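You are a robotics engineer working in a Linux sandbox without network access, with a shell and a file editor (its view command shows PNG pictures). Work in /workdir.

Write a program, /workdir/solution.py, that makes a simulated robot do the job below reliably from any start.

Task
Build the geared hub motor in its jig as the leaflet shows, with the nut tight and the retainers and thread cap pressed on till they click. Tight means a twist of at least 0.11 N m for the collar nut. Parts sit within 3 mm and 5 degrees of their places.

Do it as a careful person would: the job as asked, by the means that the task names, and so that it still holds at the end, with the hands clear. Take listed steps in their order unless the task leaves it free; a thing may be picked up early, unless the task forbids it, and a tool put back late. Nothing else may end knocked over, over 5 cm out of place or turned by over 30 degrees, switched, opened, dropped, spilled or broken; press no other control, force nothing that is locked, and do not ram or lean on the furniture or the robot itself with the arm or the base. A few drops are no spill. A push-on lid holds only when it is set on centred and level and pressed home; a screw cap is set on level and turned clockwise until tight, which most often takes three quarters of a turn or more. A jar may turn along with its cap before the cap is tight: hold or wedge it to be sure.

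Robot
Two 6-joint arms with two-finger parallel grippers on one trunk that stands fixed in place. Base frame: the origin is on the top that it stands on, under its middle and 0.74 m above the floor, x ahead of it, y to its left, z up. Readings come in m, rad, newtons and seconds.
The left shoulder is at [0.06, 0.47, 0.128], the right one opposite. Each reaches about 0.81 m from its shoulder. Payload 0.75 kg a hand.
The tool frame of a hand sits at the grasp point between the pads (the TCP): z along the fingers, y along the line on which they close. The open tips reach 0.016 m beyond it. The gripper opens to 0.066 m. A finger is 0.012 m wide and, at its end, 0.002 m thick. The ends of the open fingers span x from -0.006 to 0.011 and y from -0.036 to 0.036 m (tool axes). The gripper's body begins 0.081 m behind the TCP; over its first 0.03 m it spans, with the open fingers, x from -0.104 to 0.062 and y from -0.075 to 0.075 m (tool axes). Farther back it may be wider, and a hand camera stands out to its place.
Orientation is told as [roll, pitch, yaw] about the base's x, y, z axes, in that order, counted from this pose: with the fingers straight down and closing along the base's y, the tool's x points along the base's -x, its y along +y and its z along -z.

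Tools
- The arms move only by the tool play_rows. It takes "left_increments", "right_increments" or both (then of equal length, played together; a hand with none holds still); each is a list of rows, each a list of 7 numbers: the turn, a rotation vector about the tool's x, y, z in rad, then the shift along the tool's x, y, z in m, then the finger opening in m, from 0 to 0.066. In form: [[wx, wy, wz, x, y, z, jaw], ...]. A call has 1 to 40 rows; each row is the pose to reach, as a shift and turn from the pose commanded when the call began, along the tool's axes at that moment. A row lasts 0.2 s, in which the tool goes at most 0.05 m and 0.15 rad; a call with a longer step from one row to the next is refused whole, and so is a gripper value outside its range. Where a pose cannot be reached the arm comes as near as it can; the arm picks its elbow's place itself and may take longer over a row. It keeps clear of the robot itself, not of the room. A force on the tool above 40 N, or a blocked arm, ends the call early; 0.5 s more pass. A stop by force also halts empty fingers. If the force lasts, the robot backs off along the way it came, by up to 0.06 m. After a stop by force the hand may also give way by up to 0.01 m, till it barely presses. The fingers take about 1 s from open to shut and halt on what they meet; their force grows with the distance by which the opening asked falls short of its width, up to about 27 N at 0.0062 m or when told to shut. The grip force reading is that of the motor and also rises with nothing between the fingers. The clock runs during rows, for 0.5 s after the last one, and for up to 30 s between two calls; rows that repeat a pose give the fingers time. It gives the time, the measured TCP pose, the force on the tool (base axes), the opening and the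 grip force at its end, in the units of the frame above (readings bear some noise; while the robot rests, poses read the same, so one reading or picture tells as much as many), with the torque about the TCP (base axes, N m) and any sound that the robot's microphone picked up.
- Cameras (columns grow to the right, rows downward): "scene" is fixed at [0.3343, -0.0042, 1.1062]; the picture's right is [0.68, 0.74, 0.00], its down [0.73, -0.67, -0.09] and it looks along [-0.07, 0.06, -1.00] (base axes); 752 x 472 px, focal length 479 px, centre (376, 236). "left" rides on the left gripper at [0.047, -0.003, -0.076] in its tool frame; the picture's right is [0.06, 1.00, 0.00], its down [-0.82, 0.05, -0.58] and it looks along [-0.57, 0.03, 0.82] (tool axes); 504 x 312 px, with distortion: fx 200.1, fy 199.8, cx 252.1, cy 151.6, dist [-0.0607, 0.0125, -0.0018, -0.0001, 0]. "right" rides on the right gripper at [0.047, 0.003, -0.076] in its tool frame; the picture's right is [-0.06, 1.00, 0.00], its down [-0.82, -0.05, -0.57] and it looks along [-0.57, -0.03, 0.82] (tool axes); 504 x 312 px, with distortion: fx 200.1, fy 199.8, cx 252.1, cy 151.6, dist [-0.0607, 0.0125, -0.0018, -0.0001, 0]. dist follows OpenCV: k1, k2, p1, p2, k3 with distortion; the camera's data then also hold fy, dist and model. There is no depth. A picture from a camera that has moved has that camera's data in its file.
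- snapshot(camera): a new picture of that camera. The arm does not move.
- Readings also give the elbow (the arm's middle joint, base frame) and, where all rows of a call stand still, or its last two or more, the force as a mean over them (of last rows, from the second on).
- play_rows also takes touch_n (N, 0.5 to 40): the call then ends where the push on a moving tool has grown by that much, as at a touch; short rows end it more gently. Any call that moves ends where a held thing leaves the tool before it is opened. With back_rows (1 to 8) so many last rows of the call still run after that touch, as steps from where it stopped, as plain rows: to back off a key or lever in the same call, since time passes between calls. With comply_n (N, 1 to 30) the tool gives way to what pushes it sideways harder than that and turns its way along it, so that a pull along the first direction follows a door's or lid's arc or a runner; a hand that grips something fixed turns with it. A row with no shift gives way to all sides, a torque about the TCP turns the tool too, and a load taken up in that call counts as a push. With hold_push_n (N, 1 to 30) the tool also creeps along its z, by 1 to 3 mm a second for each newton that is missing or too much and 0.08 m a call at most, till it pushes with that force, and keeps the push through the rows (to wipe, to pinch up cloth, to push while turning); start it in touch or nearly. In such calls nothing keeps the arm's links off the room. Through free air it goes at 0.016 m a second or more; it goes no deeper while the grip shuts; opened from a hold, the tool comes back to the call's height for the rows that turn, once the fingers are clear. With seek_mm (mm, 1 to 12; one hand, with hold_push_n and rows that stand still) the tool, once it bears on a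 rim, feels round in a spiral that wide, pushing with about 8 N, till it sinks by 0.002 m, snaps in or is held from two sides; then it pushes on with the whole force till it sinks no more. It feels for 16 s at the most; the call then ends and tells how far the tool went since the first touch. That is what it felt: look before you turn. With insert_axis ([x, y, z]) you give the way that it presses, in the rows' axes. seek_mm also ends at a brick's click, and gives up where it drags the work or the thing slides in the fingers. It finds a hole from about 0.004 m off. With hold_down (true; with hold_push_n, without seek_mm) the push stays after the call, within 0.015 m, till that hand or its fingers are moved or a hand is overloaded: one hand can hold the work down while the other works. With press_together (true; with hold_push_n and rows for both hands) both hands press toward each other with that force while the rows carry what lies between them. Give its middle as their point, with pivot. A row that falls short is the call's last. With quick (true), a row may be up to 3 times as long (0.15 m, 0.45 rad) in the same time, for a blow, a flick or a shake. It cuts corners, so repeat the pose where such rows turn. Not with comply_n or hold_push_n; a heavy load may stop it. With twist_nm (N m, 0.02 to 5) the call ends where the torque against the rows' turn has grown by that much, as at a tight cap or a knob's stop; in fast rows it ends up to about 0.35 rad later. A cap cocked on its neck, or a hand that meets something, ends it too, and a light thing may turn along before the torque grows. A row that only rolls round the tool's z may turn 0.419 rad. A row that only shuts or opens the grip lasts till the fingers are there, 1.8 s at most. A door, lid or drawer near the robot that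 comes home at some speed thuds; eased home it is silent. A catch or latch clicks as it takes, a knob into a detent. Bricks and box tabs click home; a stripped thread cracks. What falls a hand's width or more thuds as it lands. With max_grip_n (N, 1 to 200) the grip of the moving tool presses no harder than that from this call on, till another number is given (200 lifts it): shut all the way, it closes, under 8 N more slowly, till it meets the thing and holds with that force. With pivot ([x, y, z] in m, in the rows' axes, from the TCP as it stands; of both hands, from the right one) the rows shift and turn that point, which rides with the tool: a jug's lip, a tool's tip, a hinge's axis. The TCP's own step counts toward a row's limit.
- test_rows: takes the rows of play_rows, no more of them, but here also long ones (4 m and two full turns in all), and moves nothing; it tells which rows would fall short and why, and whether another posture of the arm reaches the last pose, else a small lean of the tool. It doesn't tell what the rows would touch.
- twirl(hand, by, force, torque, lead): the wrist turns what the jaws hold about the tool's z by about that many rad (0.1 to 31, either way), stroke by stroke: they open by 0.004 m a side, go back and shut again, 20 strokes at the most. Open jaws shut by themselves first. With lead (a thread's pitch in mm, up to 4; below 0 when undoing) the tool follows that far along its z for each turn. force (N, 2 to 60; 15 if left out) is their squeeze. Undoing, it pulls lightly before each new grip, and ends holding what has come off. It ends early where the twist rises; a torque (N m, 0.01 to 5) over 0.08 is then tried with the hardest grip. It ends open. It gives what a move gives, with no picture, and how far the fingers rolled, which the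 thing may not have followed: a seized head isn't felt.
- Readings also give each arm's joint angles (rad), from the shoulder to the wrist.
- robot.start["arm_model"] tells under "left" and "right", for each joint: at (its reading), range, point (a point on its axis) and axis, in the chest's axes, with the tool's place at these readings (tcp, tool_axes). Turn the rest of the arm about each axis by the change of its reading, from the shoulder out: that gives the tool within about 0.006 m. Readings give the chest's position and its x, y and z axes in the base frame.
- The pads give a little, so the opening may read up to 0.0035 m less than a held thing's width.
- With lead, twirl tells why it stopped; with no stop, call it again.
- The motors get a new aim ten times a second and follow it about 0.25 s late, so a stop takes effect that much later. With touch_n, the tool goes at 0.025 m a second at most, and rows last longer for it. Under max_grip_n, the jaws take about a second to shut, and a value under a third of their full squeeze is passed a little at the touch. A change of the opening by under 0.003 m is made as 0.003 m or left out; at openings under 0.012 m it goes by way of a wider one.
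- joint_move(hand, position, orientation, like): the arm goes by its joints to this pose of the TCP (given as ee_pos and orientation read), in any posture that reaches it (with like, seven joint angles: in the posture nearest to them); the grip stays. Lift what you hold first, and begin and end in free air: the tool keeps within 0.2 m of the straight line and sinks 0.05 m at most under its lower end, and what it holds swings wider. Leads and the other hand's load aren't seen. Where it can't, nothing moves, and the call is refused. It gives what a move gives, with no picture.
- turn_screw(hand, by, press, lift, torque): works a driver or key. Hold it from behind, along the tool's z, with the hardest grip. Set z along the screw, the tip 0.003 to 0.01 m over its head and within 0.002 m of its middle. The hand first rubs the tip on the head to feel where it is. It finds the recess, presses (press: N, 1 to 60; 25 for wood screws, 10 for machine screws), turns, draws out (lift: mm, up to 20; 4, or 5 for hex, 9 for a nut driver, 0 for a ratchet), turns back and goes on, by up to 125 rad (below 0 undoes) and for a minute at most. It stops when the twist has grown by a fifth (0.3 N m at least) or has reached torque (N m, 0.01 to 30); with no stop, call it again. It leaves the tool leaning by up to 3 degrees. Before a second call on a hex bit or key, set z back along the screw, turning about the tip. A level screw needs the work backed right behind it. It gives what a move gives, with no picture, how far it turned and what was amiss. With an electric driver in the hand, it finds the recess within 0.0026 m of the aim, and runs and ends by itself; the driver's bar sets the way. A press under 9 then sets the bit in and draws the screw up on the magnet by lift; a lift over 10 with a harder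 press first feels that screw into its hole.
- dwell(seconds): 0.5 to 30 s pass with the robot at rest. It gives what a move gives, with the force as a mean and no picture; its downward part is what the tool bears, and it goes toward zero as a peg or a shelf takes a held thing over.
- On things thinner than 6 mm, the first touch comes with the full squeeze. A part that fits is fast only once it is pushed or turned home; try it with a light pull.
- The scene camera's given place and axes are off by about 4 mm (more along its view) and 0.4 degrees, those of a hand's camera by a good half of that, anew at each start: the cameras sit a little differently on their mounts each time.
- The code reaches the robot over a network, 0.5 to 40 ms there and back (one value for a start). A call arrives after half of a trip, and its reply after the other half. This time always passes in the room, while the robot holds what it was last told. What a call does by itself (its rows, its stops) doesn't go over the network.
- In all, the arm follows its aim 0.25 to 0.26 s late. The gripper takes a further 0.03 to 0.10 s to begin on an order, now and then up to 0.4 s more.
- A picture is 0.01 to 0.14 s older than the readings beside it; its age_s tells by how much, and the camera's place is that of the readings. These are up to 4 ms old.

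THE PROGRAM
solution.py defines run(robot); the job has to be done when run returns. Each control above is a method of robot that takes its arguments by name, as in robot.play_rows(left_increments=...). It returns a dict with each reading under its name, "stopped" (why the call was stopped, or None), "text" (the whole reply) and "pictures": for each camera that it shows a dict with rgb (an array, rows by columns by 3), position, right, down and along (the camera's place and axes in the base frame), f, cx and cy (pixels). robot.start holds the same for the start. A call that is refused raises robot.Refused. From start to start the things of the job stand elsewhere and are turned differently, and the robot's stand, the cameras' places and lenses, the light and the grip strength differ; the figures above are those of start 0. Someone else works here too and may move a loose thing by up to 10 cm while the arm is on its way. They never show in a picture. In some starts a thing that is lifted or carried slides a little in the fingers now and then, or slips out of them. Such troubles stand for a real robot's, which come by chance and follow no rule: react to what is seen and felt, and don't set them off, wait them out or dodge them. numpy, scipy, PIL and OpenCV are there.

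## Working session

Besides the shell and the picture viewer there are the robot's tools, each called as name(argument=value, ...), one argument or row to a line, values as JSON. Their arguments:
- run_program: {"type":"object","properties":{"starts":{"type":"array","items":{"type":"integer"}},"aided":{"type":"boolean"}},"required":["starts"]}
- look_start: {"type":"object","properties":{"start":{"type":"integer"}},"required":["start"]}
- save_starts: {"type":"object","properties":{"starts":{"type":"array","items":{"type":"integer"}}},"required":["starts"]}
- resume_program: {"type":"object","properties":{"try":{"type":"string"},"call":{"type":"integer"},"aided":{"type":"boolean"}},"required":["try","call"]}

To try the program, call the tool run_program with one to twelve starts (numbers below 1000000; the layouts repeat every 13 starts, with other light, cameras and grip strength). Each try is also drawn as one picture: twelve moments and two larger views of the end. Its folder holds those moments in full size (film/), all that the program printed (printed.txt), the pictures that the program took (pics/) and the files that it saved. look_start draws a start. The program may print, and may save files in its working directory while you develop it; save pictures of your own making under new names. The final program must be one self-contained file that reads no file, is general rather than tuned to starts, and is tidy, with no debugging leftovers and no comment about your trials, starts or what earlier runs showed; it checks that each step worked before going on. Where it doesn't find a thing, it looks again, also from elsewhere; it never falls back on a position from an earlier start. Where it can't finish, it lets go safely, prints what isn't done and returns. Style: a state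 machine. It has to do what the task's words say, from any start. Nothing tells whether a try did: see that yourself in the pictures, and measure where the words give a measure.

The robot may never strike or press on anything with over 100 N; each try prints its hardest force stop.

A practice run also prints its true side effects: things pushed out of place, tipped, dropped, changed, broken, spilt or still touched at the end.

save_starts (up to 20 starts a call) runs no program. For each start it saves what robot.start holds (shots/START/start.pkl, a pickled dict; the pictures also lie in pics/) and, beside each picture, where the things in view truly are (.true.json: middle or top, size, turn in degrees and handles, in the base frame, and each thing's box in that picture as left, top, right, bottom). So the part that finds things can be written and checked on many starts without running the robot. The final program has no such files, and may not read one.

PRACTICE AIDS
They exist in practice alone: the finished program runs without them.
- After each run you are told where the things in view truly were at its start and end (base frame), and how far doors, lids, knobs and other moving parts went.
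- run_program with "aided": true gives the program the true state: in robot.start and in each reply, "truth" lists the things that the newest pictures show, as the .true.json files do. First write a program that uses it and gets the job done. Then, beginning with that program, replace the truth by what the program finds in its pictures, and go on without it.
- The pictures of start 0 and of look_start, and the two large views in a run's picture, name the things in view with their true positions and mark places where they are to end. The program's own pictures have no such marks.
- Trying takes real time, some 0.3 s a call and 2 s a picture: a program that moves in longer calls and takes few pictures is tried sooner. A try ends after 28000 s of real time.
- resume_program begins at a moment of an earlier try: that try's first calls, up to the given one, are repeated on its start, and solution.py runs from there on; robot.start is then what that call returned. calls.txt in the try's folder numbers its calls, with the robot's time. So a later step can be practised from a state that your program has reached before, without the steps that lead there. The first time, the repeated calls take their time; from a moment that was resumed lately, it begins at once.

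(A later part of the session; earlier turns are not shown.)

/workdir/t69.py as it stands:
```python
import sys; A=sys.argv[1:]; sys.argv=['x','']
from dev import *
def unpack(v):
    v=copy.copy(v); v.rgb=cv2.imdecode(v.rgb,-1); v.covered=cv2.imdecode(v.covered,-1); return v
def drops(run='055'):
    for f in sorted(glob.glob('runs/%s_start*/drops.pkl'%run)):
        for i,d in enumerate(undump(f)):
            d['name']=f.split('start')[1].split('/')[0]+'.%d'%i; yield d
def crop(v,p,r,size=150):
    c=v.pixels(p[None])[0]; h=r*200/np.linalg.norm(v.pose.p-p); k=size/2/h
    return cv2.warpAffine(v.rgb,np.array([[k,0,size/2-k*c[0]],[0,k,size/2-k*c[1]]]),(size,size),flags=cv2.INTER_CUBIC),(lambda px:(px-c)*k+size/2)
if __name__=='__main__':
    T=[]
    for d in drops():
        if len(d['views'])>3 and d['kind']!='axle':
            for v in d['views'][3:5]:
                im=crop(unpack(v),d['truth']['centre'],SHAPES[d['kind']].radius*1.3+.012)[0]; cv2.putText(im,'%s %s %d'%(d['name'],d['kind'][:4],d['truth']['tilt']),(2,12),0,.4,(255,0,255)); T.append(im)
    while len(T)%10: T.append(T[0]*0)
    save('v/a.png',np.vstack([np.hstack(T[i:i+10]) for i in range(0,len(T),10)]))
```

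```bash
cd /workdir && cat src/80_plan.py src/60_job.py
```

```text
# ---------------------------------------------------------------- choosing an arm and a grip

TURNS = np.arange(0, 360, 15)
HOVER = 12 * MM
NUT_AXIS = np.array([1.0, -0.4, 16]) * MM
RIGHTINGS = np.array([(40, 20), (30, 30), (40, 30), (42, 40), (40, 95), (42, 110)])     # the hand's lean and the part's tilt
SPOTS = level_grid((0.14, -0.38), (0.35, 0.39), 0.04, 0.0).reshape(-1, 3)


@dataclass
class Seat:
    """Where a step takes a part: a frame that rides on its base, with z along the way in."""
    step: Step
    base: Part
    place: Pose

    @property
    def pose(self):
        return self.base.pose @ self.place

    def at(self, z):
        """The frame on the seat's axis at a height."""
        return self.pose @ Pose(UP * (z - self.pose.p[2]))

    def miss(self, point):
        """How far a point lies from the seat's axis."""
        return np.linalg.norm(self.pose.local(point)[:2])


@dataclass
class Plan:
    """A way to take a part to a seat: the pose in the hand of the frame that meets the seat, and its turn on the seat.

    That frame is the part's own, unless the part is let go at a slant.
    """
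    merit: float
    arm: Arm
    part: Part
    hold: Pose
    slant: Pose
    seat: Seat
    spin: float

    @property
    def held(self):
        """The part's pose in the hand."""
        return self.hold @ self.slant

    @held.setter
    def held(self, pose):
        self.hold = pose @ self.slant.inverse()

    @property
    def grasp(self):
        return self.part.stand @ self.held.inverse()

    def hand(self, z, twist=0.0):
        """The hand's pose that has the part's underside at a height on the seat's axis."""
        return self.seat.at(z) @ upright((0, 0, 0), self.spin + twist) @ self.hold.inverse()


def opening(kind):
    return min(OPEN, (GRIPS[kind].width + GRIPS[kind].spare) * MM)


def holds_of(part):
    """The holds and slants to try for a part, each with a cost: by lean, and by side if it is gripped by its wall.

    A small part that has toppled is turned only so far that it drops onto its underside or, from its top, onto its side.
    """
    grip, shape = GRIPS[part.kind], part.shape
    height = max(grip.height * MM, 2 * MM if part.status is Status.ASTRAY and not part.swings else 1.2 * MM - part.stand.p[2])
    for lean, side in itertools.product(grip.leans, (1, -1) if grip.offset else (1,)):
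        ahead = (shape.height - height) / 2 * np.tan(lean * DEG) if grip.offset else 0
        tips = np.array([ahead, side * grip.offset * MM, height + TIP[0] * abs(np.sin(lean * DEG))])
        hand = hand_at(tips, attitude(0, lean * DEG, -side * grip.roll * DEG))
        yield hand.inverse(), Pose(), 0.015 * abs(lean - grip.leans[0])
    for (lean, tilt), side in itertools.product(RIGHTINGS * DEG if part.toppled and shape.radius < SMALL else [], (1, -1)):
        middle = UP * (shape.radius * np.sin(tilt) + shape.height / 2 * abs(np.cos(tilt)))
        hand = hand_at(middle, attitude(0, side * lean), TIP - UP * 3 * MM)
        yield hand.inverse(), Pose(middle, turn([0, side * tilt, 0])) @ Pose(-UP * shape.height / 2), tilt


def merit_of(arm, poses, posts, width, weight=0.0, slack=1.0):
    """How well an arm can take its hand through poses: room for the hand, and an easy posture. Minus infinity if it cannot."""
    if not all(arm.spans(pose, slack) for pose in poses):
        return -np.inf
    cloud = hand_balls(width)
    margin = 1.2 * MM + 0.045 * np.linalg.norm(cloud[:, [0, 2]] - TIP[[0, 2]], axis=1)
    rooms = np.full(len(cloud), 2.0)
    for pose in poses[::-1]:
        rooms = np.minimum(rooms, gaps(cloud, pose, posts) / margin)
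        if rooms.min() < 0.7 * slack:
            return -np.inf
    postures = [arm.posture(pose, posts, slack, weight) for pose in (poses[0], poses[-1])]
    foot = arm.foot_gap(poses[-1])
    if any(q is None for q in postures) or foot < -0.008:
        return -np.inf
    q = postures[0]
    stretch = np.linalg.norm(poses[0].apply(WRIST) - arm.shoulder)
    strain = (0.1 * abs(q[5]) + 0.25 * abs(q[3]) + 0.6 * max(0.9 - q[4], 0)
              + 80 * max(FOOT_GAP - foot, 0) + 15 * max(stretch - 0.57, 0) + 0.8 * max(arm.burden(q, weight) - 8.5, 0))
    return 0.7 * (rooms.min() + rooms[cloud[:, 2] < 0.009].min()) - strain


class Planner:
    """Chooses arms, grips and turns from what the cell knows."""

    def __init__(self, cell):
        self.cell = cell
        self.barred, self.slack = [], 1.0

    def merits(self, arm, hold, frames, posts, width, every=15, **limits):
        """For each turn of a held part about its axis, the merit of taking it through some frames."""
        merits = np.full(len(TURNS), -np.inf)
        for n in np.flatnonzero(TURNS % every == 0):
            poses = [frame @ upright((0, 0, 0), TURNS[n] * DEG) @ hold.inverse() for frame in frames]
            merits[n] = merit_of(arm, poses, posts, width, **limits)
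            merits[n] -= sum(strides(poses[-1], pose, 0.03, 35 * DEG) < 1 for pose in self.barred)
        return merits

    def seats(self, step):
        """The free seats of a step."""
        base = self.cell.having(step.base, Status.FITTED)[-1]
        if step.base == "carrier":
            filled = [part.pose.p for part in self.cell.having(step.kind, Status.FITTED)]
            frames = [pin for pin in base.pins() if all(np.linalg.norm((pin.p - point)[:2]) > 0.02 for point in filled)]
        elif step.kind == "axle":
            frames = [upright(base.pose.p, yaw_of(self.cell.having("jig")[0].pose))]
        elif step.kind == "carrier":
            gears = np.mean([gear.pose.p for gear in self.cell.having("gear")], 0)
            arm = min(self.cell.arms.values(), key=lambda arm: np.linalg.norm(arm.shoulder - gears))
            frames = [base.pose @ upright((0, 0, 0), arm.bearing(base.pose.p) + np.pi - yaw_of(base.pose))]
        else:
            frames = [base.pose]
        return [Seat(step, base, base.pose.inverse() @ frame @ Pose(UP * (step.seat * MM - frame.p[2]))) for frame in frames]

    def lift(self, part):
        """How far a part has to rise to be free."""
        on_axle = any(np.linalg.norm(axle.pose.local(part.pose.p)[:2]) < 0.01 for axle in self.cell.having("axle", Status.FITTED))
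        return max(GRIPS[part.kind].lift * MM - part.swings * part.stand.p[2], on_axle * (AXLE_TOP * MM + HOVER - part.pose.p[2]))

    def takes(self, arm, hold, part):
        grip, posts = GRIPS[part.kind], np.array([*self.cell.posts(part), *part.pin_posts()])
        frames = [raised(part.stand, self.lift(part)), part.stand]
        every = 180 if part.swings else grip.facets
        return self.merits(arm, hold, frames, posts, opening(part.kind), every, weight=grip.weight, slack=self.slack)

    def puts(self, arm, hold, seat, slack=1.0):
        kind, frames = seat.step.kind, [seat.at(z) for z in np.linspace(seat.step.entry * MM + HOVER, seat.step.let_go * MM, 3)]
        return self.merits(arm, hold, frames, self.cell.posts(), opening(kind), weight=GRIPS[kind].weight, slack=slack)

    def plans(self, parts, seats):
        """The best plan, if there is one, for each pair of a part and a seat."""
        best, keyed = {}, (TURNS[:, None] - TURNS) % GRIPS[parts[0].kind].period == 0
        for arm, (hold, slant, cost) in itertools.product(self.cell.arms.values(), holds_of(parts[0])):
            takes = [self.takes(arm, hold @ slant, part) for part in parts]
            if np.max(takes) == -np.inf:
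                continue
            puts = [self.puts(arm, hold, seat) for seat in seats]
            for (i, take), (j, put) in itertools.product(enumerate(takes), enumerate(puts)):
                merits = np.where(keyed, np.minimum(take[:, None], put) + 0.3 * (take[:, None] + put) - cost, -np.inf)
                a, b = TURNS[list(np.unravel_index(merits.argmax(), merits.shape))] * DEG
                if merits.max() > (best[i, j].merit if (i, j) in best else -np.inf):
                    back = upright((0, 0, 0), -a)
                    best[i, j] = Plan(merits.max(), arm, parts[i], hold @ back, back.inverse() @ slant @ back, seats[j], b - a)
        return best

    def direct(self, step, parts):
        """The plan for a step. Where there are several parts and seats, the hardest pair of their best matching goes first."""
        seats = self.seats(step)
        best = self.plans(parts, seats)
        places = np.arange(max(len(parts), len(seats))) % len(seats)
        matchings = [sorted((best[pair] for pair in enumerate(order) if pair in best), key=lambda plan: plan.merit)
                     for order in itertools.permutations(places)]
        chosen = max(matchings, key=lambda plans: (len(plans), sum(-np.exp(-plan.merit) for plan in plans)))
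        return chosen[0] if chosen else None

    def detour(self, step, part, held=None):
        """A plan that sets a part down where it can be taken to its seat from: at its home, or on a free spot."""
        jig, posts = self.cell.having("jig")[0], self.cell.posts(part)
        room = gaps_aside(*SPOTS[:, :2].T, posts).min(0) - part.shape.radius
        spots = sorted(SPOTS[room > 0.02], key=lambda spot: np.linalg.norm(spot - part.pose.p) + np.linalg.norm(spot - jig.pose.p))
        spots = [part.home] * bool(part.home) + [Pose(spot) for spot in spots if part.kind != "axle"]
        for spot, drop in itertools.product(spots, (0, 4, 8) if held else (0,)):
            z = spot.p[2] / MM
            seat = Seat(Step(part.kind, "bench", PEG_TOP if z > 1 else z + drop, z + drop, z + drop + 3, z), jig, jig.pose.inverse() @ spot)
            if held:
                plan = Plan(0, held.arm, part, held.hold, held.slant, seat, 0.0)
                plan = plan if self.turn_anew(plan) else None
            else:
                plan = self.plans([part], [seat]).get((0, 0))
            if plan and self.plans([Part(part.kind, spot)], self.seats(step)):
                return plan
        return None

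    def turn_anew(self, plan):
        """Choose the held part's turn on its seat again, for the hold that it now has."""
        merits = self.puts(plan.arm, plan.hold @ upright((0, 0, 0), -plan.spin), plan.seat, 0.4)
        merits = np.where(TURNS % GRIPS[plan.part.kind].period == 0, merits + 0.5 * (TURNS == 0), -np.inf)
        plan.spin += TURNS[merits.argmax()] * DEG
        return merits.max() > -np.inf

    def prod(self, part, floor, clear):
        """An arm, and the part's top in its hand as the fingertips press on it: upright, with one of them on its high side."""
        grip, options = GRIPS[part.kind], []
        frames = [Pose(at_height(part.top, z)) for z in (clear, (clear + floor) / 2, floor)]
        posts = np.array([row for row in self.cell.posts(part) if row[2] > floor + 1 * MM or np.linalg.norm(row[:2] - part.top[:2]) > 0.07])
        slope = part.pose.R[:, 2] / DEG
        for arm, lean in itertools.product(self.cell.arms.values(), (0, 10, -10, 20, -20, 30)):
            hold = hand_at(np.array([0, grip.offset * MM, 0]), attitude(0, lean * DEG), TIP + [TIP[0] * np.sign(lean), 0, 0]).inverse()
            for angle, merit in zip(TURNS, self.merits(arm, hold, frames, posts, grip.prod * MM)):
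                turned = hold @ upright((0, 0, 0), -angle * DEG)
                cost = 0.12 * abs(lean) + 0.2 * abs(slope @ heading(angle * DEG))
                options.append((merit - cost - 0.05 * strides(arm.pose, frames[0] @ turned.inverse(), 0.05, 1), arm, turned))
        merit, arm, hold = max(options, key=lambda option: option[0])
        if merit == -np.inf:
            raise Setback(f"no arm can press on the {part.kind}")
        self.barred.append(frames[-1] @ hold.inverse())
        return arm, hold

    def wrench(self, nut):
        """The arm that can best stand upright over the nut."""
        def merit(arm):
            poses = [hand_at(nut.top + UP * rise, attitude(arm.bearing(nut.top)), NUT_AXIS) for rise in (0.015, -0.008)]
            return merit_of(arm, poses, self.cell.posts(nut), opening("nut"))

        arm = max(self.cell.arms.values(), key=merit)
        if merit(arm) == -np.inf:
            raise Setback("no arm can stand upright over the nut")
        return arm


# ---------------------------------------------------------------- the job (mm and degrees)

@dataclass(frozen=True)
class Grip:
    """How a kind of part is held."""
    width: float                # between the pads
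    height: float               # of the fingertips over the part's underside
    weight: float = 0           # in N
    spare: float = 14           # by which the jaws open further
    leans: tuple = (0, 10, -10, 20, -20, 30, -30, 40, -40)
    offset: float = 0           # of the fingertips from the part's axis
    roll: float = 0
    lift: float = 40
    force: float = 200
    squash: float = 0           # share of its width by which it gives between the pads
    facets: int = 15            # the turns at which the jaws can take it
    period: int = 15            # the turns at which it fits its seat
    twist: float = 5            # the step by which it is turned if it will not go in
    prod: float = 19            # opening with which the fingertips press on it


GRIPS = {
    "drive cover": Grip(41, 11.5, 1.9, spare=20, prod=36),
    "bearing": Grip(32, 4),
    "axle": Grip(12, 160, 1.6, spare=30, period=90, twist=18, prod=4),
    "carrier": Grip(16, 24, 4.6, leans=(40, 30, 50, -40, -30), period=120, prod=30),
    "gear": Grip(35, 3, spare=12, leans=(10, 20, 0, 30, -10, 40, -20, -30)),
    "retainer": Grip(14, 3, leans=(10, 20, 0, 30, -10, 40, -20, -30, 50), prod=4),
    "bell": Grip(6, 35, 4.2, spare=16, leans=(-35, -30, -40, 35, 40, 0), offset=42, lift=50, prod=4),
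    "stator": Grip(26, 25, 5.8),
    "shell": Grip(14.5, 64.8, 6.4, spare=32, leans=(0, 10, -10), offset=50.4, roll=25, prod=4),
    "top cover": Grip(42, 7.5, 3, spare=20, prod=36),
    "seal": Grip(36, 1.5, force=9, squash=0.025),
    "spacer": Grip(20, 2, prod=16),
    "washer": Grip(30, -3.5),
    "nut": Grip(20.2, 4, facets=60, prod=16),
    "cap": Grip(18, 3, prod=4),
}


class Fastening(enum.Enum):
    NONE = enum.auto()
    PUSH = enum.auto()
    CLICK = enum.auto()
    THREAD = enum.auto()


@dataclass(frozen=True)
class Step:
    """One part's way onto its base, as heights of its underside."""
    kind: str
    base: str
    entry: float                # where it meets what guides it
    let_go: float               # how far the hand takes it
    started: float              # from where on it may be let go
    seat: float
    fastening: Fastening = Fastening.NONE


AXLE_FOOT, AXLE_TOP, PEG_TOP = 12, 198, 35
THREAD_PITCH = 1.2 * MM
TIGHT = 0.19

STEPS = [
    Step("drive cover", "jig", 44, 40, 42, 40),
    Step("bearing", "drive cover", 58, 54, 56.7, 50, Fastening.PUSH),
    Step("axle", "bearing", 60, AXLE_FOOT, 16, AXLE_FOOT),
    Step("carrier", "axle", AXLE_TOP, 63, 68, 63),
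    *[Step("gear", "carrier", 92, 73, 80, 73)] * 3,
    *[Step("retainer", "carrier", 92, 86.5, 88, 84.5, Fastening.CLICK)] * 3,
    Step("bell", "axle", AXLE_TOP, 73, 83, 73),
    Step("stator", "axle", AXLE_TOP, 100.5, 106, 100.5),
    Step("shell", "axle", AXLE_TOP, 56.5, 61, 45.5),
    Step("top cover", "axle", AXLE_TOP, 133.4, 136, 133.4),
    Step("bearing", "axle", AXLE_TOP, 191, 196.8, 139.8, Fastening.PUSH),
    Step("seal", "axle", AXLE_TOP, 191, 196.8, 149.8, Fastening.PUSH),
    Step("spacer", "axle", AXLE_TOP, 160, 192, 157.9),
    Step("washer", "axle", AXLE_TOP, 174, 192, 172),
    Step("nut", "axle", AXLE_TOP, 183.6, 190, 176.2, Fastening.THREAD),
    Step("cap", "axle", AXLE_TOP, 191.5, 194, 190.2, Fastening.CLICK),
]

# The things to find, large ones first: their number, the turn after which their outline repeats, and their looks on each rest.
STOCK = {
    "jig": (1, 90, [("jig", 0)]),
    "bell": (1, 0, [("bell", 8), ("bell", 0)]),
    "drive cover": (1, 0, [("drive cover", 0)]),
    "top cover": (1, 0, [("top cover", 0)]),
    "carrier": (1, 120, [("carrier", 0)]),
    "stator": (1, 0, [("stator", 0)]),
    "axle": (1, 0, []),
    "shell": (1, 20, [("shell", 0)]),
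    "gear": (3, 0, [("gear", 0)]),
    "bearing": (2, 0, [("bearing", 0)]),
    "washer": (1, 0, [("washer on stand", 14), ("washer", 0)]),
    "seal": (1, 0, [("seal", 0)]),
    "nut": (1, 60, [("nut", 0)]),
    "spacer": (1, 0, [("spacer", 0)]),
    "cap": (1, 0, [("cap", 0)]),
    "retainer": (3, 0, [("retainer", 0)]),
}
HOLDER_SPAN, HOLDER_TOP = 0.085, 8
SMALL, SAME_PLACE = 20 * MM, 10 * MM


class Status(enum.Enum):
    LOOSE = enum.auto()
    HELD = enum.auto()
    ASTRAY = enum.auto()
    FITTED = enum.auto()


class Part:
    """A thing whose place is known."""

    def __init__(self, kind, pose, status=Status.LOOSE):
        self.kind, self.pose, self.home = kind, pose, pose if status is Status.LOOSE else None
        self.status = Status.FITTED if kind == "jig" else status

    @property
    def shape(self):
        return SHAPES[self.kind]

    @property
    def top(self):
        return self.pose.apply(UP * self.shape.height)

    @property
    def middle(self):
        return self.pose.apply(UP * self.shape.height / 2)

    @property
    def toppled(self):
        return tilt_of(self.pose) > (16 if self.pose.p[2] > 0.03 else 7) * DEG

    @property
    def swings(self):
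        """A toppled axle is lifted by its top in a light grip, in which it swings upright."""
        return self.toppled and self.kind == "axle"

    @property
    def stand(self):
        """The pose to grip the part in: a tilt that will not last is taken out, about the place of the grip."""
        rise = UP * (GRIPS[self.kind].height + 10 * self.swings) * MM
        return self.pose if self.toppled and not self.swings else upright(self.pose.apply(rise) - rise, azimuth_of(self.pose))

    def apart_from(self, others):
        return all(np.linalg.norm(self.middle - other.middle) > SAME_PLACE for other in others if other is not self)

    def pins(self):
        return [self.pose @ Pose(at_height(pin * MM, 0)) for pin in PINS] if self.kind == "carrier" else []

    def pin_posts(self):
        return [post(pin.p, pin.p[2] + PIN_TOP * MM, 4 * MM) for pin in self.pins()]

    def posts(self):
        slope = np.sin(tilt_of(self.pose)) * self.toppled
        ends = [(self.pose.apply(UP * z), radius) for _, radius, bottom, top in self.shape.tubes
                for z in np.linspace(top, bottom, 1 + self.toppled + 10 * self.swings)]
        return [post(end, end[2] + slope * radius, radius) for end, radius in ends] + self.pin_posts()

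    def rest_posts(self):
        """The fixed things that belong to a part where it is first found."""
        point, yaw = self.pose.p, yaw_of(self.pose)
        if self.kind == "jig":
            return [post(point, 0.011, 0.003, (0.073, 0.073), yaw)]
        if self.kind == "axle":
            return [post(point + 0.05 * heading(yaw), 0.008, 0.003, (0.083, 0.029), yaw), post(point, 0.034, 0.003, (0.011, 0.011), yaw),
                    post(point + HOLDER_SPAN * heading(yaw), 0.031, 0.009)]
        if self.kind == "washer" and point[2] > 0.007:
            return [post(point, 0.007, 0.002, (0.022, 0.022), yaw), post(point, 0.021, 0.006)]
        return []
```

```bash
cd /workdir && cat t84.py | head -50; cat build.py; cat exp/trace.py | head -120
```

```text
from t69 import *
for d in drops('065'):
    s=d['name'].split('.')[0]; B,n,M=undump('runs/065_start%s/ck02x.pkl'%s); C=B.cell
    for key in ('high','views'):
        V=[unpack(v) for v in d[key]]; t=time.time(); p=d['at']; L=C.leads('axle',V,p,*([p[:2]-.18,p[:2]+.18] if key=='views' else []))
        print(d['name'],key,'%.1fs'%(time.time()-t),[(l.status.name[0],np.round((l.middle-d['truth']['centre'])*1e3)) for l in L])
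    if L:
        part=L[0]; part.home=part.home or B.lost.home; C.admit(part); sup=C.confirm(part,[unpack(v) for v in d['close']]); t=time.time(); r=B.choose()
        print('   s%.2f'%sup,np.round((part.middle-d['truth']['centre'])*1e3),'top',np.round(part.top*1e3),r.name,'%.1fs'%(time.time()-t),B.plan and (B.arm.hand,B.seat.step.base,round(B.plan.merit,1),np.round(B.arm.stance(B.plan.grasp)[3:]/DEG),np.round(B.plan.grasp.apply(TIP)*1e3,1)))
import sys,glob
src=''.join(open(p).read() for p in sorted(glob.glob('/workdir/src/[1-9]*.py')))
if len(sys.argv)>1: src+=open('/workdir/devlib.py').read()+open('/workdir/exp/trace.py').read()+'\n'+'\n'.join(open(a).read() if a.endswith('.py') else a for a in sys.argv[2:])+'\n'
compile(src,'solution.py','exec'); open('/workdir/solution.py','w').write(src); print(len(src.splitlines()),'lines')


# ---- development harness: logging, tiles, checkpoints
NAMES={'drive cover':'drive cover','sealed bearing':'bearing','long axle':'axle','planet carrier':'carrier','planet gear':'gear','rotor bell':'bell','small stator':'stator','hub shell':'shell','top cover':'top cover','dust seal':'seal','brass spacer':'spacer','thick washer':'washer','gear retainer':'retainer','collar nut':'nut','thread cap':'cap'}
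class T: quiet=False; moves=[]; B=None; map=None; shots={}; events=[]; t0=time.time(); fits=[]; last=None
def to_map(p):
    if T.map is None: return np.array(p,float)
    return T.map.apply(p)
def truth_of(view,kind,near):
    c=[t for t in getattr(view,'truth',None) or [] if NAMES.get(t['name'])==kind]
    if not c: return None
    return min(c,key=lambda t:np.linalg.norm(to_map(t['centre'])-near))
_snap=Arm.snapshot
def snapshot(self):
    v=_snap(self); v.truth=self.robot.rec[-1][2].get('truth'); v.n=self.robot.n; T.last=v; return v
Arm.snapshot=snapshot
_locate=BenchMap.locate
def locate(self,view):
    before=view.pose; r=_locate(self,view)
    log('    look',view.hand,'#%d'%view.n,'jump',view.pose.minus(before)[:3]*1000,'left',view.pose.minus(self.models[view.hand].true_camera(view.q))[:3]*1000); return r
BenchMap.locate=locate
_outline_of=Cell.outline_of
def outline_of(self,*parts):
    f=_outline_of(self,*parts); f.kind=parts[0].kind; return f
Cell.outline_of=outline_of
_best=best_fit
def best_fit(views,outline_of,guesses,loose,tries=600):
    fit=_best(views,outline_of,guesses,loose,tries); B=T.B
    if B.state in (State.SURVEY,State.SEARCH) or not views or T.quiet: return fit
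    return noted(fit,views,outline_of,guesses,tries)
def noted(fit,views,outline_of,guesses,tries):
    B=T.B
    kind=getattr(outline_of,'kind',None) or B.part.kind
    sh=SHAPES[kind]; c=fit.pose.apply(UP*sh.height/2); t=truth_of(views[-1],kind,c); g=min(guesses,key=lambda g:np.linalg.norm(fit.pose.minus(g)*[1,1,1,.01,.01,.01])); d=fit.pose.minus(g)
    log('    fit',kind,'s%.2f'%fit.support,'at',np.round(fit.pose.p*1000,1),'d',np.round(d[:3]*1000,1),np.round(d[3:]/DEG,1),'tilt %.1f'%(tilt_of(fit.pose)/DEG),'' if t is None else 'ERR %s tilt %s'%(np.round((c-to_map(t['centre']))*1000,1),t['tilt']))
    T.fits.append(dict(step=B.done,state=B.state.name,kind=kind,pose=fit.pose,guess=g,support=fit.support,views=[v.n for v in views],truth=t and dict(t,centre=to_map(t['centre'])),tries=tries,hand=views[0].pose@B.cell.arms[views[0].hand].model.fingers))
    for v in views:
        if v.n not in T.shots:
            w=slim(v); w.rgb=cv2.imencode('.png',v.rgb,[cv2.IMWRITE_PNG_COMPRESSION,1])[1]; w.covered=cv2.imencode('.png',v.covered)[1]; w.stains=w.looks=None; T.shots[v.n]=w
    return fit
_ff=Cell.fit_fallen
def fit_fallen(self,part,views):
    T.quiet=True
    try: fit=_ff(self,part,views)
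    finally: T.quiet=False
    return noted(fit,views,self.outline_of(part),[part.pose],0) if views else fit
Cell.fit_fallen=fit_fallen
_play=Arm.play
def play(self,aims,**k):
    n=len(self.sounds); q0,a0=self.q,self.aim
    try: _play(self,aims,**k)
    finally:
        B=T.B; txt=''
        T.moves.append(dict(n=self.robot.n,hand=self.hand,q0=q0,a0=a0,aims=np.array(aims[-12:]),q=self.q,F=self.force,T=self.torque,state=B.state.name,step=B.done,held=len(self.load)>0,slack=self.slack.state.copy(),by=sys._getframe(1).f_code.co_name+'/'+sys._getframe(2).f_code.co_name))
        if B.plan is not None and B.plan.arm is self and B.state.name in ('GRASP','ALIGN','INSERT','RELEASE','PRESS','TIGHTEN','RECOVER'):
            if B.part.status is Status.HELD: h=B.carried(); txt='part %s tilt %.1f'%(np.round(B.plan.seat.pose.local(h.p)*[1e3,1e3,0]+[0,0,h.p[2]*1e3],1),tilt_of(B.plan.seat.pose.inverse()@h)/DEG)
            else: p=self.pose.apply(TIP); txt='tip %s'%np.round((p-at_height(B.part.pose.p,0))*1e3,1)
            log('      %d'%self.robot.n,txt,'F',self.force,'T %.2f'%self.torque[2],'w %.1f'%(self.width*1e3),self.sounds[n:] or '')
        elif self.sounds[n:]: log('      heard',self.sounds[n:])
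Arm.play=play
def short(e):
    e=str(e)
    for k,v in (('passed its limit','FORCE'),('left the tool','SLIP'),('blocked','BLOCK'),('fell short','SHORT'),('no free way','NOWAY')):
        if k in e: return v
    return e[-22:].replace(' ','_')
def wrapped(name):
    f=getattr(Builder,name)
    def g(self):
        if name=='choose' and self.visits[State.CHOOSE]==1: checkpoint(self); save_shots()
        log(name.upper(),self.done,STEPS[min(self.done,len(STEPS)-1)].kind,'call',self.robot.n,'t %.0f'%self.robot.rec[-1][2].get('time_s',0) if self.robot.rec else '','real %.0f'%(time.time()-T.t0))
        if name=='search' and self.visits[State.SEARCH]<3: checkpoint(self,'s%d'%self.visits[State.SEARCH])
        try: r=f(self)
        except (Setback,self.robot.Refused) as e:
            log('  SETBACK',e); T.events.extend(['%d%s:%s'%(self.done,name[:4],short(e))]*(str(e)!='dropped')); raise
        except Exception as e:
            import traceback; log('  BUG',traceback.format_exc()); T.events.append('%dBUG'%self.done); raise
        if name=='survey': after_survey(self)
        if name=='choose' and r is State.REACH:
            p=self.plan; a=p.arm.stance(p.grasp); b=p.arm.stance(p.hand(p.seat.pose.p[2])); log('  plan',p.arm.hand,'to',p.seat.step.base,'m%.1f'%p.merit,'at',np.round(p.part.pose.p*1e3),'lean %.0f twist %.0f -> %.0f'%(a[5]/DEG,a[3]/DEG,b[3]/DEG))
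        if r is State.SEARCH and name!='choose' or (name=='insert' and r is not State.RELEASE) or name in('search','set_aside','inspect') or (name=='press' and self.visits[State.PRESS]>1) or (name=='reach' and r is State.CHOOSE) or (name=='check' and r is State.CHECK): T.events.append('%d%s'%(self.done,name[:4]))
        if name=='check' and r is State.CHOOSE and self.plan is not None: T.events.append('%dASTRAY'%self.done); log('  ASTRAY')
        if name=='choose' and r is State.REACH and self.plan.seat.step.base=='bench': T.events.append('%ddetour'%self.done)
        if name in('search','inspect'): log('  missing',self.cell.missing(),'leads',[(p.status.name[0],np.round(p.middle*1e3)) for p in self.leads],'truth',[(t['name'],t['centre'],t['tilt']) for t in (T.last.truth or []) if NAMES.get(t['name'])==self.step.kind])
        return r
    setattr(Builder,name,g)
for _s in State:
    if _s is not State.FINISH: wrapped(_s.name.lower())
def after_survey(B):
    tr={}
    for name,k,o in B.robot.rec:
        for t in o.get('truth') or []: tr[t['name'],round(t['centre'][0],2),round(t['centre'][1],2)]=t
    log('  parts',[(p.kind,*np.round(p.pose.p[:2]*1e3).astype(int).tolist()) for p in B.cell.parts],'missing',B.cell.missing())
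    pairs=[(t['centre'][:2],p.pose.p[:2]) for t in tr.values() for p in B.cell.having(NAMES.get(t['name'])) if np.linalg.norm(p.pose.p[:2]-t['centre'][:2])<.018 and p.kind not in('axle','shell')]
    if len(pairs)>4:
        a,b=np.array(pairs).transpose(1,0,2); ca,cb=a.mean(0),b.mean(0); a0,b0=a-ca,b-cb; ang=np.arctan2((a0[:,0]*b0[:,1]-a0[:,1]*b0[:,0]).sum(),(a0*b0).sum()); R=turn(UP*ang); sc=np.linalg.norm(b0)/np.linalg.norm(a0); R[:2]*=sc
        T.map=Pose(np.r_[cb,0]-R@np.r_[ca,0],R); log('  map',T.map.p*1e3,ang/DEG,'scale %.4f'%sc,'rms',np.std(T.map.apply(np.c_[a,0*a[:,0]])[:,:2]-b)*1e3)
def slim(v):
    v=copy.copy(v); v.blurred=None; return v
def checkpoint(B,tag=''):
    full=B.cell.bench.views; B.cell.bench.views=[slim(v) for v in full]
    for v in B.cell.bench.views: v.rgb=v.covered=None; v.looks=v.looks.astype(np.float32)
    dump('ck%02d%s.pkl'%(B.done,tag),(B,B.robot.n,T.map)); B.cell.bench.views=full
def save_shots():
    dump('fits.pkl',(T.fits,T.shots)); dump('moves.pkl',T.moves)
RESUME=None; UNTIL=99; EXPERIMENT=None
def run(robot):
    robot=Spy(robot)
    try:
        if RESUME:
            B,robot.n,T.map=undump(RESUME,robot); B.begin_step()
            for a in B.cell.arms.values(): assert np.abs(np.array(robot.start[a.hand+'_ee_pos'])-a.read.p).max()<.004,'replay diverged'
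        else: B=Builder(robot)
        T.B=B; del STEPS[UNTIL:]; (EXPERIMENT or Builder.run)(B)
    except Exception:
        import traceback; print(traceback.format_exc()[-500:]); log(traceback.format_exc())
    save_shots(); print('calls',robot.n,'real %.0f cpu %.0f mem %d'%(time.time()-T.t0,time.process_time(),__import__('resource').getrusage(0).ru_maxrss/1000),' '.join(k+('x%d'%n if n>1 else '') for k,n in ((k,len(list(g))) for k,g in itertools.groupby(T.events)))[-250:]); log('EVENTS',*T.events)
```

```bash
cd /workdir && cat src/70_cell.py
```

```text
# ---------------------------------------------------------------- what is known of the bench, and how to learn more

# Survey poses of the right hand: x, y, z, azimuth and lean. The left hand takes their mirror images.
HIGH_VIEWS = [(0.36, -0.40, 0.24, 0, 10), (0.27, -0.27, 0.24, -80, 5), (0.33, -0.12, 0.24, 30, 5), (0.22, -0.10, 0.24, 20, -10),
              (0.20, -0.27, 0.24, 0, -15), (0.15, -0.24, 0.24, 90, 10), (0.17, -0.20, 0.24, 150, 10)]
LOW_VIEWS = [(0.20, -0.08, 0.15, 140, -5), (0.27, -0.02, 0.15, 90, 0), (0.30, -0.13, 0.17, 30, -25), (0.24, -0.33, 0.12, 80, -20),
             (0.25, -0.27, 0.14, 175, -10), (0.22, -0.40, 0.15, 170, 0), (0.33, -0.27, 0.14, -50, -10), (0.30, -0.40, 0.17, 10, -25)]
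PARKED = HIGH_VIEWS[0]
VIEW_GAP = 0.015
SIGHT_LINE = np.array([-np.sin(18 * DEG), 0, np.cos(18 * DEG)])
LEAST_LIKENESS, LEAST_SUPPORT = 0.6, 0.25


def survey_pose(hand, x, y, z, azimuth, lean):
    side = 1 if hand == "right" else -1
    return Pose([x, side * y, z], attitude(side * azimuth * DEG, lean * DEG))


def standing_freedom(part, shift):
    """How a part that stands on its rest may differ from a guess; the axle leans in its holder."""
    if part.kind == "axle":
        return freedom([shift / 2, shift / 2, 0], [1 * DEG, 1 * DEG, 0])
    if part.status is Status.ASTRAY:
        return freedom([shift / 2] * 3, [2 * DEG, 2 * DEG, 0])
    return freedom([shift, shift, 0], [0, 0, STOCK[part.kind][1] / 24 * DEG])


def spun(kind, pose):
    """A part's pose at the turns about its axis that its outline can tell apart."""
    return [pose @ upright((0, 0, 0), yaw) for yaw in np.unique(np.arange(-6, 6) * STOCK[kind][1] * DEG / 12)]


def likelier(usual, unusual, lead=0.08):
    """The fit of the usual kind, unless the other one is clearly better."""
    return unusual if unusual.support > usual.support + lead else usual


def carry_along(parts, before, after):
    """Move parts as one with a pose."""
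    for part in parts:
        part.pose = (after @ before.inverse() @ part.pose).squared()


class Cell:
    """The arms, the map of the bench and the parts on it."""

    def __init__(self, robot):
        self.arms = {hand: Arm(robot, hand) for hand in HANDS}
        self.bench = BenchMap({hand: arm.model for hand, arm in self.arms.items()})
        self.parts, self.rests, self.phantoms = [], {}, []
        self.fixed = fixed_posts([])

    def having(self, kind, *statuses):
        return [part for part in self.parts if part.kind == kind and (not statuses or part.status in statuses)]

    def missing(self):
        return [kind for kind, (count, *_) in STOCK.items() if len(self.having(kind)) < count]

    def posts(self, but=None):
        standing = [part for part in self.parts if part is not but and part.status is not Status.HELD]
        return np.array([*self.fixed, *itertools.chain(*self.rests.values(), *(part.posts() for part in standing))])

    def outline_of(self, *parts):
        """The visible outline of parts that move as one with the first of them."""
        riders = [(part, parts[0].pose.inverse() @ part.pose) for part in parts]
        others = [(other, other.pose) for other in self.parts
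                  if other not in parts and np.linalg.norm((other.pose.p - parts[0].pose.p)[:2]) < 0.15]

        def outline(view, pose):
            pieces = []
            for part, place in riders:
                own = part.shape.outline(view, pose @ place)
                pieces.append(Outline(place.apply(own.points), own.tangents @ place.R.T, own.contrasts))
            whole = Outline.join(pieces)
            for other, where in others + [(part, pose @ place) for part, place in riders if len(riders) > 1]:
                whole = whole.only(~other.shape.hides(where.local(pose.apply(whole.points)), where.local(view.pose.p)))
            return whole

        return outline

    # ---- looking

    def look(self, arm):
        view = arm.snapshot()
        if self.bench.views:
            self.bench.locate(view)
        return view

    def park(self, arm):
        arm.travel(survey_pose(arm.hand, *PARKED), self.posts())

    def make_way_for(self, arm):
        for other in self.arms.values():
            if other is not arm and np.linalg.norm(other.pose.p - survey_pose(other.hand, *PARKED).p) > 0.03:
                self.park(other)

    def can_view_from(self, arm, pose):
        posts = self.posts()
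        return (arm.posture(pose, posts) is not None and gaps(solid_hand(OPEN), pose, posts).min() > VIEW_GAP
                and arm.foot_gap(pose) > FOOT_GAP)

    def vantages(self, arm, point, distance, count):
        """Poses from which an arm's camera sees a point from different sides."""
        found = {}
        for swing in (-38, 38, 0, -70, 70, -110, 110, -150, 150):
            for lean, further in itertools.product((15, 25, 0, 35, 45, -15), (0, 0.02, 0.04)):
                R = attitude(arm.bearing(point) + swing * DEG, lean * DEG)
                pose = hand_at(point, R, CAMERA_ON_HAND + (distance + further) * SIGHT_LINE)
                if len(found) < count and self.can_view_from(arm, pose):
                    found[swing] = pose
                    break
        poses = [found[swing] for swing in sorted(found)]
        return min(poses, poses[::-1], key=lambda order: sum(strides(arm.pose, pose, 0.1, 1) for pose in order[:1]))

    def sight(self, point, distance, arm=None, count=2):
        """Views of a point, if possible with the given arm."""
        arms = sorted(self.arms.values(), key=lambda other: (other is not arm, np.linalg.norm(other.shoulder - point)))
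        for arm in arms:
            poses = self.vantages(arm, point, distance, count)
            if len(poses) > 1:
                self.make_way_for(arm)
                arm.jaw = OPEN
                return [self.view_from(arm, pose) for pose in poses]
        raise Setback("no arm can look there")

    def view_from(self, arm, pose):
        arm.travel(pose, self.posts())
        return self.look(arm)

    def sweep(self, stations, shift=(0, 0, 0)):
        """Views of the whole bench; each station is raised as far as the things below it need."""
        views = []
        for arm in self.arms.values():
            self.make_way_for(arm)
            arm.jaw = OPEN
            for station in stations:
                poses = (raised(survey_pose(arm.hand, *station).moved(shift), rise) for rise in np.arange(0, 0.11, 0.02))
                pose = next((pose for pose in poses if self.can_view_from(arm, pose)), None)
                if pose:
                    views.append(self.view_from(arm, pose))
        return views

    def calibrate(self, views):
        """Learn the map, the arms' errors and the fingers' places from the survey's views."""
        self.bench.calibrate(views)
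        for arm in self.arms.values():
            own = [view for view in views if view.hand == arm.hand]
            arm.model.fingers, support = find_fingers(own, arm.model.mount, OPEN)
            if support < LEAST_SUPPORT:
                raise Setback(f"the {arm.hand} camera does not show its fingers")

    # ---- taking stock

    def is_free(self, kind, point):
        """Whether a part could stand at a point."""
        taken = np.array([*self.fixed, *itertools.chain(*(part.posts() for part in self.parts))])
        return gaps_aside(point[0], point[1], taken).min() > 0.6 * SHAPES[kind].radius - 4 * MM

    def fit_standing(self, part, views):
        """Fit a part that stands on its rest within some millimetres of its known place."""
        return best_fit(views, self.outline_of(part), spun(part.kind, part.pose), standing_freedom(part, 3 * MM))

    def likely_places(self, kind, tints):
        """Poses at which the colours suggest a part, with their likeness."""
        if kind == "axle":
            bells = [bell.pose.p for bell in self.having("bell", Status.LOOSE) if bell.pose.p[2] > 0]
            ways = [tints.palest_way(bell, 0.05, 0.115, HOLDER_TOP) for bell in bells]
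            return [(upright(bell + HOLDER_SPAN * heading(way), way + np.pi), 1.0) for bell, way in zip(bells, ways)]
        count, _, looks = STOCK[kind]
        return [(upright(point, tints.palest_way(point, 0.012, 0.024, HOLDER_TOP) if kind == "washer" else 0), likeness)
                for look, base in looks for point, likeness in tints.places(look, base, count + 5)
                if likeness > LEAST_LIKENESS and self.is_free(kind, point)]

    def standing_finds(self, kind, tints):
        """What may be a part on its rest, found by its colours and placed by its outline; each with a merit."""
        for pose, likeness in self.likely_places(kind, tints):
            part = Part(kind, pose)
            near = nearest_views(tints.views, part.top)
            if kind == "shell":
                part.pose = best_fit(near, self.outline_of(part), [pose], freedom([0.02, 0.02, 0]), 4000).pose
            fit = self.fit_standing(part, near)
            if fit.support > LEAST_SUPPORT:
                yield likeness + fit.support, Part(kind, fit.pose)

    def ranked(self, finds):
        """The parts found, with the likeliest first; a place that has misled before counts less."""
        def doubt(part):
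            return 0.3 * sum(np.linalg.norm(part.middle - point) < SAME_PLACE for point in self.phantoms)

        return [part for _, part in sorted(finds, key=lambda find: doubt(find[1]) - find[0])]

    def admit(self, part):
        self.parts.append(part)
        if part.status is not Status.ASTRAY:
            self.rests.setdefault(part.kind, part.rest_posts())

    def dismiss(self, part):
        self.parts.remove(part)
        self.phantoms.append(part.middle)

    def take_stock(self, views):
        self.parts, self.rests, self.fixed = [], {}, fixed_posts(views)
        tints = TintMap(views)
        for kind in STOCK:
            for part in self.ranked(self.standing_finds(kind, tints)):
                if kind in self.missing() and self.is_free(kind, part.pose.p):
                    self.admit(part)

    # ---- finding what has fallen

    def without(self, tint, view):
        """A view in which the known things of some tint look like the bench."""
        mask = np.zeros_like(view.covered)
        for part in sorted(self.parts, key=lambda part: part.pose.p[2]):
            if part.kind != "axle" and view.pose.local(part.top)[2] > part.shape.radius:
                pixels = view.pixels(load_balls(part.shape, part.pose)[:, :3])
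                cv2.fillConvexPoly(mask, cv2.convexHull(np.int32(np.rint(pixels))), int(tint in tints_on(part.kind)))
        painted = copy.copy(view)
        painted.rgb = np.where(cv2.dilate(mask, None)[..., None], view.bench_colour, view.rgb).astype(np.uint8)
        return painted

    def could_rest(self, part, pose):
        """Whether a part would touch something at a pose without being inside it. To lean, it needs more than the bench."""
        cloud = np.vstack([balls([pose.apply(UP * part.shape.height / 2)], 0), load_balls(part.shape, pose)])
        room, leans = gaps(cloud, Pose(), self.posts(part)), part.shape.radius < SMALL and abs(wrap(tilt_of(pose), 90 * DEG)) > 14 * DEG
        return room[0] > -2 * MM and (cloud[room < 2 * MM, 2] > (4.5 * MM if leans else -5 * MM)).any()

    def fit_fallen(self, part, views):
        """Fit a part that lies anyhow: at each of many tilts in small pictures, then the best of these in the full ones."""
        shape, middle, outline = part.shape, part.middle, self.outline_of(part)
        tilts = np.arange(0, 91 if shape.reversible else 181 if shape.radius < SMALL else 46, 22.5) * DEG
        guesses = [Pose(middle, turn(tilt * heading(way))) @ Pose(-UP * shape.height / 2)
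                   for tilt in tilts for way in np.linspace(0, 2 * np.pi, int(15 * np.sin(tilt) + 1.5), endpoint=False)]
        small = [view.shrunk(min(1, 10 * np.linalg.norm(view.pose.p - middle) / shape.radius / view.focal[0])) for view in views]
        wide = freedom(np.array([1, 1, 1.5]) * (1 * MM + 0.15 * shape.radius), [8 * DEG] * 3)
        narrow = freedom([1 * MM + 0.03 * shape.radius] * 3, [5 * DEG] * 3)
        rough = [best_fit(small, outline, [guess], wide, 800) for guess in guesses]
        rough = sorted(rough, key=lambda fit: -fit.merit - 0.2 * self.could_rest(part, fit.pose))[:4]
        fine = [best_fit(views, outline, spun(part.kind, fit.pose), narrow, 1000) for fit in rough]
        for fit in fine:
            fit.support *= self.could_rest(part, fit.pose)
        fit = max(zip(fine, rough), key=lambda pair: pair[0].support + pair[1].support)[0]
        if shape.reversible and tilt_of(fit.pose) > 90 * DEG:
            fit.pose = fit.pose @ Pose(UP * shape.height, FINGERS_DOWN)
        return fit

    def fallen_finds(self, kind, views, *window):
        """What may be a part that has fallen; each with a merit."""
        fits = fallen_axles(views, self.fixed) if kind == "axle" else []
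        for tint in tints_on(kind)[-1:]:
            for point in TintMap([self.without(tint, view) for view in views], *window).blots(tint, SHAPES[kind], self.posts()):
                fits.append(self.fit_fallen(Part(kind, Pose(point - UP * SHAPES[kind].height / 2)), nearest_views(views, point, 3)))
        return [(LEAST_LIKENESS + fit.support, Part(kind, fit.pose, Status.ASTRAY)) for fit in fits if fit.support > LEAST_SUPPORT]

    def leads(self, kind, views, near, *window):
        """The likeliest finds of a missing part that was last seen near a point, each at a place of its own."""
        finds, leads = [*self.standing_finds(kind, TintMap(views, *window)), *self.fallen_finds(kind, views, *window)], []
        for part in self.ranked((merit - 1.5 * np.linalg.norm((part.middle - near)[:2]), part) for merit, part in finds):
            if part.apart_from(self.parts + leads):
                leads.append(part)
        return leads[:3]

    def confirm(self, part, views):
        """See in close views whether a part that was found stands on its rest or lies astray. Returns their support."""
        if part.kind == "axle":
            fit = FallenAxle(views, np.array([[part.pose.p, part.top]])).refined() if part.swings else self.fit_standing(part, views)
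            part.pose = fit.pose
            return fit.support
        fallen = self.fit_fallen(part, views)
        if part.status is Status.ASTRAY:
            part.pose, part.status = upright(at_height(Part(part.kind, fallen.pose).middle, 0)), Status.LOOSE
        lies_flat = fallen.pose.p[2] + part.shape.radius * np.sin(tilt_of(fallen.pose)) < 3.5 * MM
        fit = likelier(self.fit_standing(part, views), fallen, 1 if lies_flat else 0.08)
        part.pose, part.status = fit.pose, Status.ASTRAY if fit is fallen else Status.LOOSE
        return fit.support * part.apart_from(self.parts)

    # ---- following the parts

    def fit_held(self, part, hand, view, touched):
        """Fit a part that hangs in the fingers, where it may have slid down or, if it has touched something, swung."""
        grip, lever = GRIPS[part.kind], part.pose.p - hand.apply(TIP - [0, 0, 0.004])
        aside, roll = (1.5 * MM, 3 * DEG) if grip.offset else (0.2 * MM, 1 * DEG)

        def outline(view, pose):
            own, across = part.shape.outline(view, pose), hand.R[:, 1] @ pose.R
            return Outline(own.points - grip.squash * np.outer(own.points @ across, across), own.tangents, own.contrasts)

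        kept = freedom([0.5 * MM, aside, 0.5 * MM], [roll, 3 * DEG, 1 * DEG], hand.R, lever)
        swung = freedom([3 * MM, aside, 3 * MM], [roll, 10 * DEG, 1 * DEG], hand.R, lever)
        down = hand.R @ (-hand.R[2] * [1, 0, 1])
        slid = [part.pose.moved(down * far * MM) for far in range(4, 11, 2)]
        fit = likelier(best_fit([view], outline, [part.pose], kept), best_fit([view], outline, slid, kept), 0.1)
        return likelier(fit, best_fit([view], outline, [part.pose], swung, 3000), 0.12) if touched else fit

    def fit_seated(self, part, guesses, views):
        """Fit a part that was let go on its way to its seat, where it may have caught and tilted."""
        outline, spin = self.outline_of(part), min(STOCK[part.kind][1] / 6, 5) * DEG
        tilt = 1.7 * MM / np.hypot(part.shape.radius, part.shape.height / 2)
        level = best_fit(views, outline, guesses, freedom([1 * MM, 1 * MM, 2 * MM], [1 * DEG, 1 * DEG, spin]))
        cocked = freedom([1.5 * MM, 1.5 * MM, 2.5 * MM], [tilt, tilt, spin], lever=-UP * part.shape.height / 2)
        lead = 0.2 if abs(level.pose.p[2] - guesses[0].p[2]) < 1.5 * MM else 0.08
        return likelier(level, best_fit(views, outline, [level.pose, guesses[-1]], cocked, 3000), lead)

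    def follow(self, parts, views, loose, turns=(), least=LEAST_SUPPORT):
        """Fit parts that move as one and may have taken one of some turns, and move them if the views support it."""
        outline = self.outline_of(*parts)
        fit = best_fit(views, outline, [parts[0].pose], loose)
        if len(turns):
            fit = likelier(fit, best_fit(views, outline, [parts[0].pose @ upright((0, 0, 0), angle) for angle in turns], loose))
        if fit.support > least:
            carry_along(parts, parts[0].pose, fit.pose)

    def follow_axle(self, views):
        """The axle has some play in the jig, and all that is on it leans with it."""
        for axle in self.having("axle", Status.FITTED):
            before = axle.pose
            self.follow([axle], views, freedom([0.3 * MM, 0.3 * MM, 0], [0.6 * DEG, 0.6 * DEG, 0]))
            carry_along([part for part in self.parts if part.status is Status.FITTED and part.pose.p[2] > 0.06], before, axle.pose)

    def follow_carrier(self, views, least=LEAST_SUPPORT):
        """The carrier turns freely on the axle, with all that is on its pins."""
        parts = [part for kind in ("carrier", "gear", "retainer") for part in self.having(kind, Status.FITTED)]
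        self.follow(parts, views, freedom([0.7 * MM, 0.7 * MM, 0], [0, 0, 4 * DEG]), np.arange(-54, 55, 12) * DEG, least)
```

```bash
cd /workdir && python build.py dev exp/slip.py "KINDS={'axle':1}" "UNTIL=4"
```

```text
2770 lines
```

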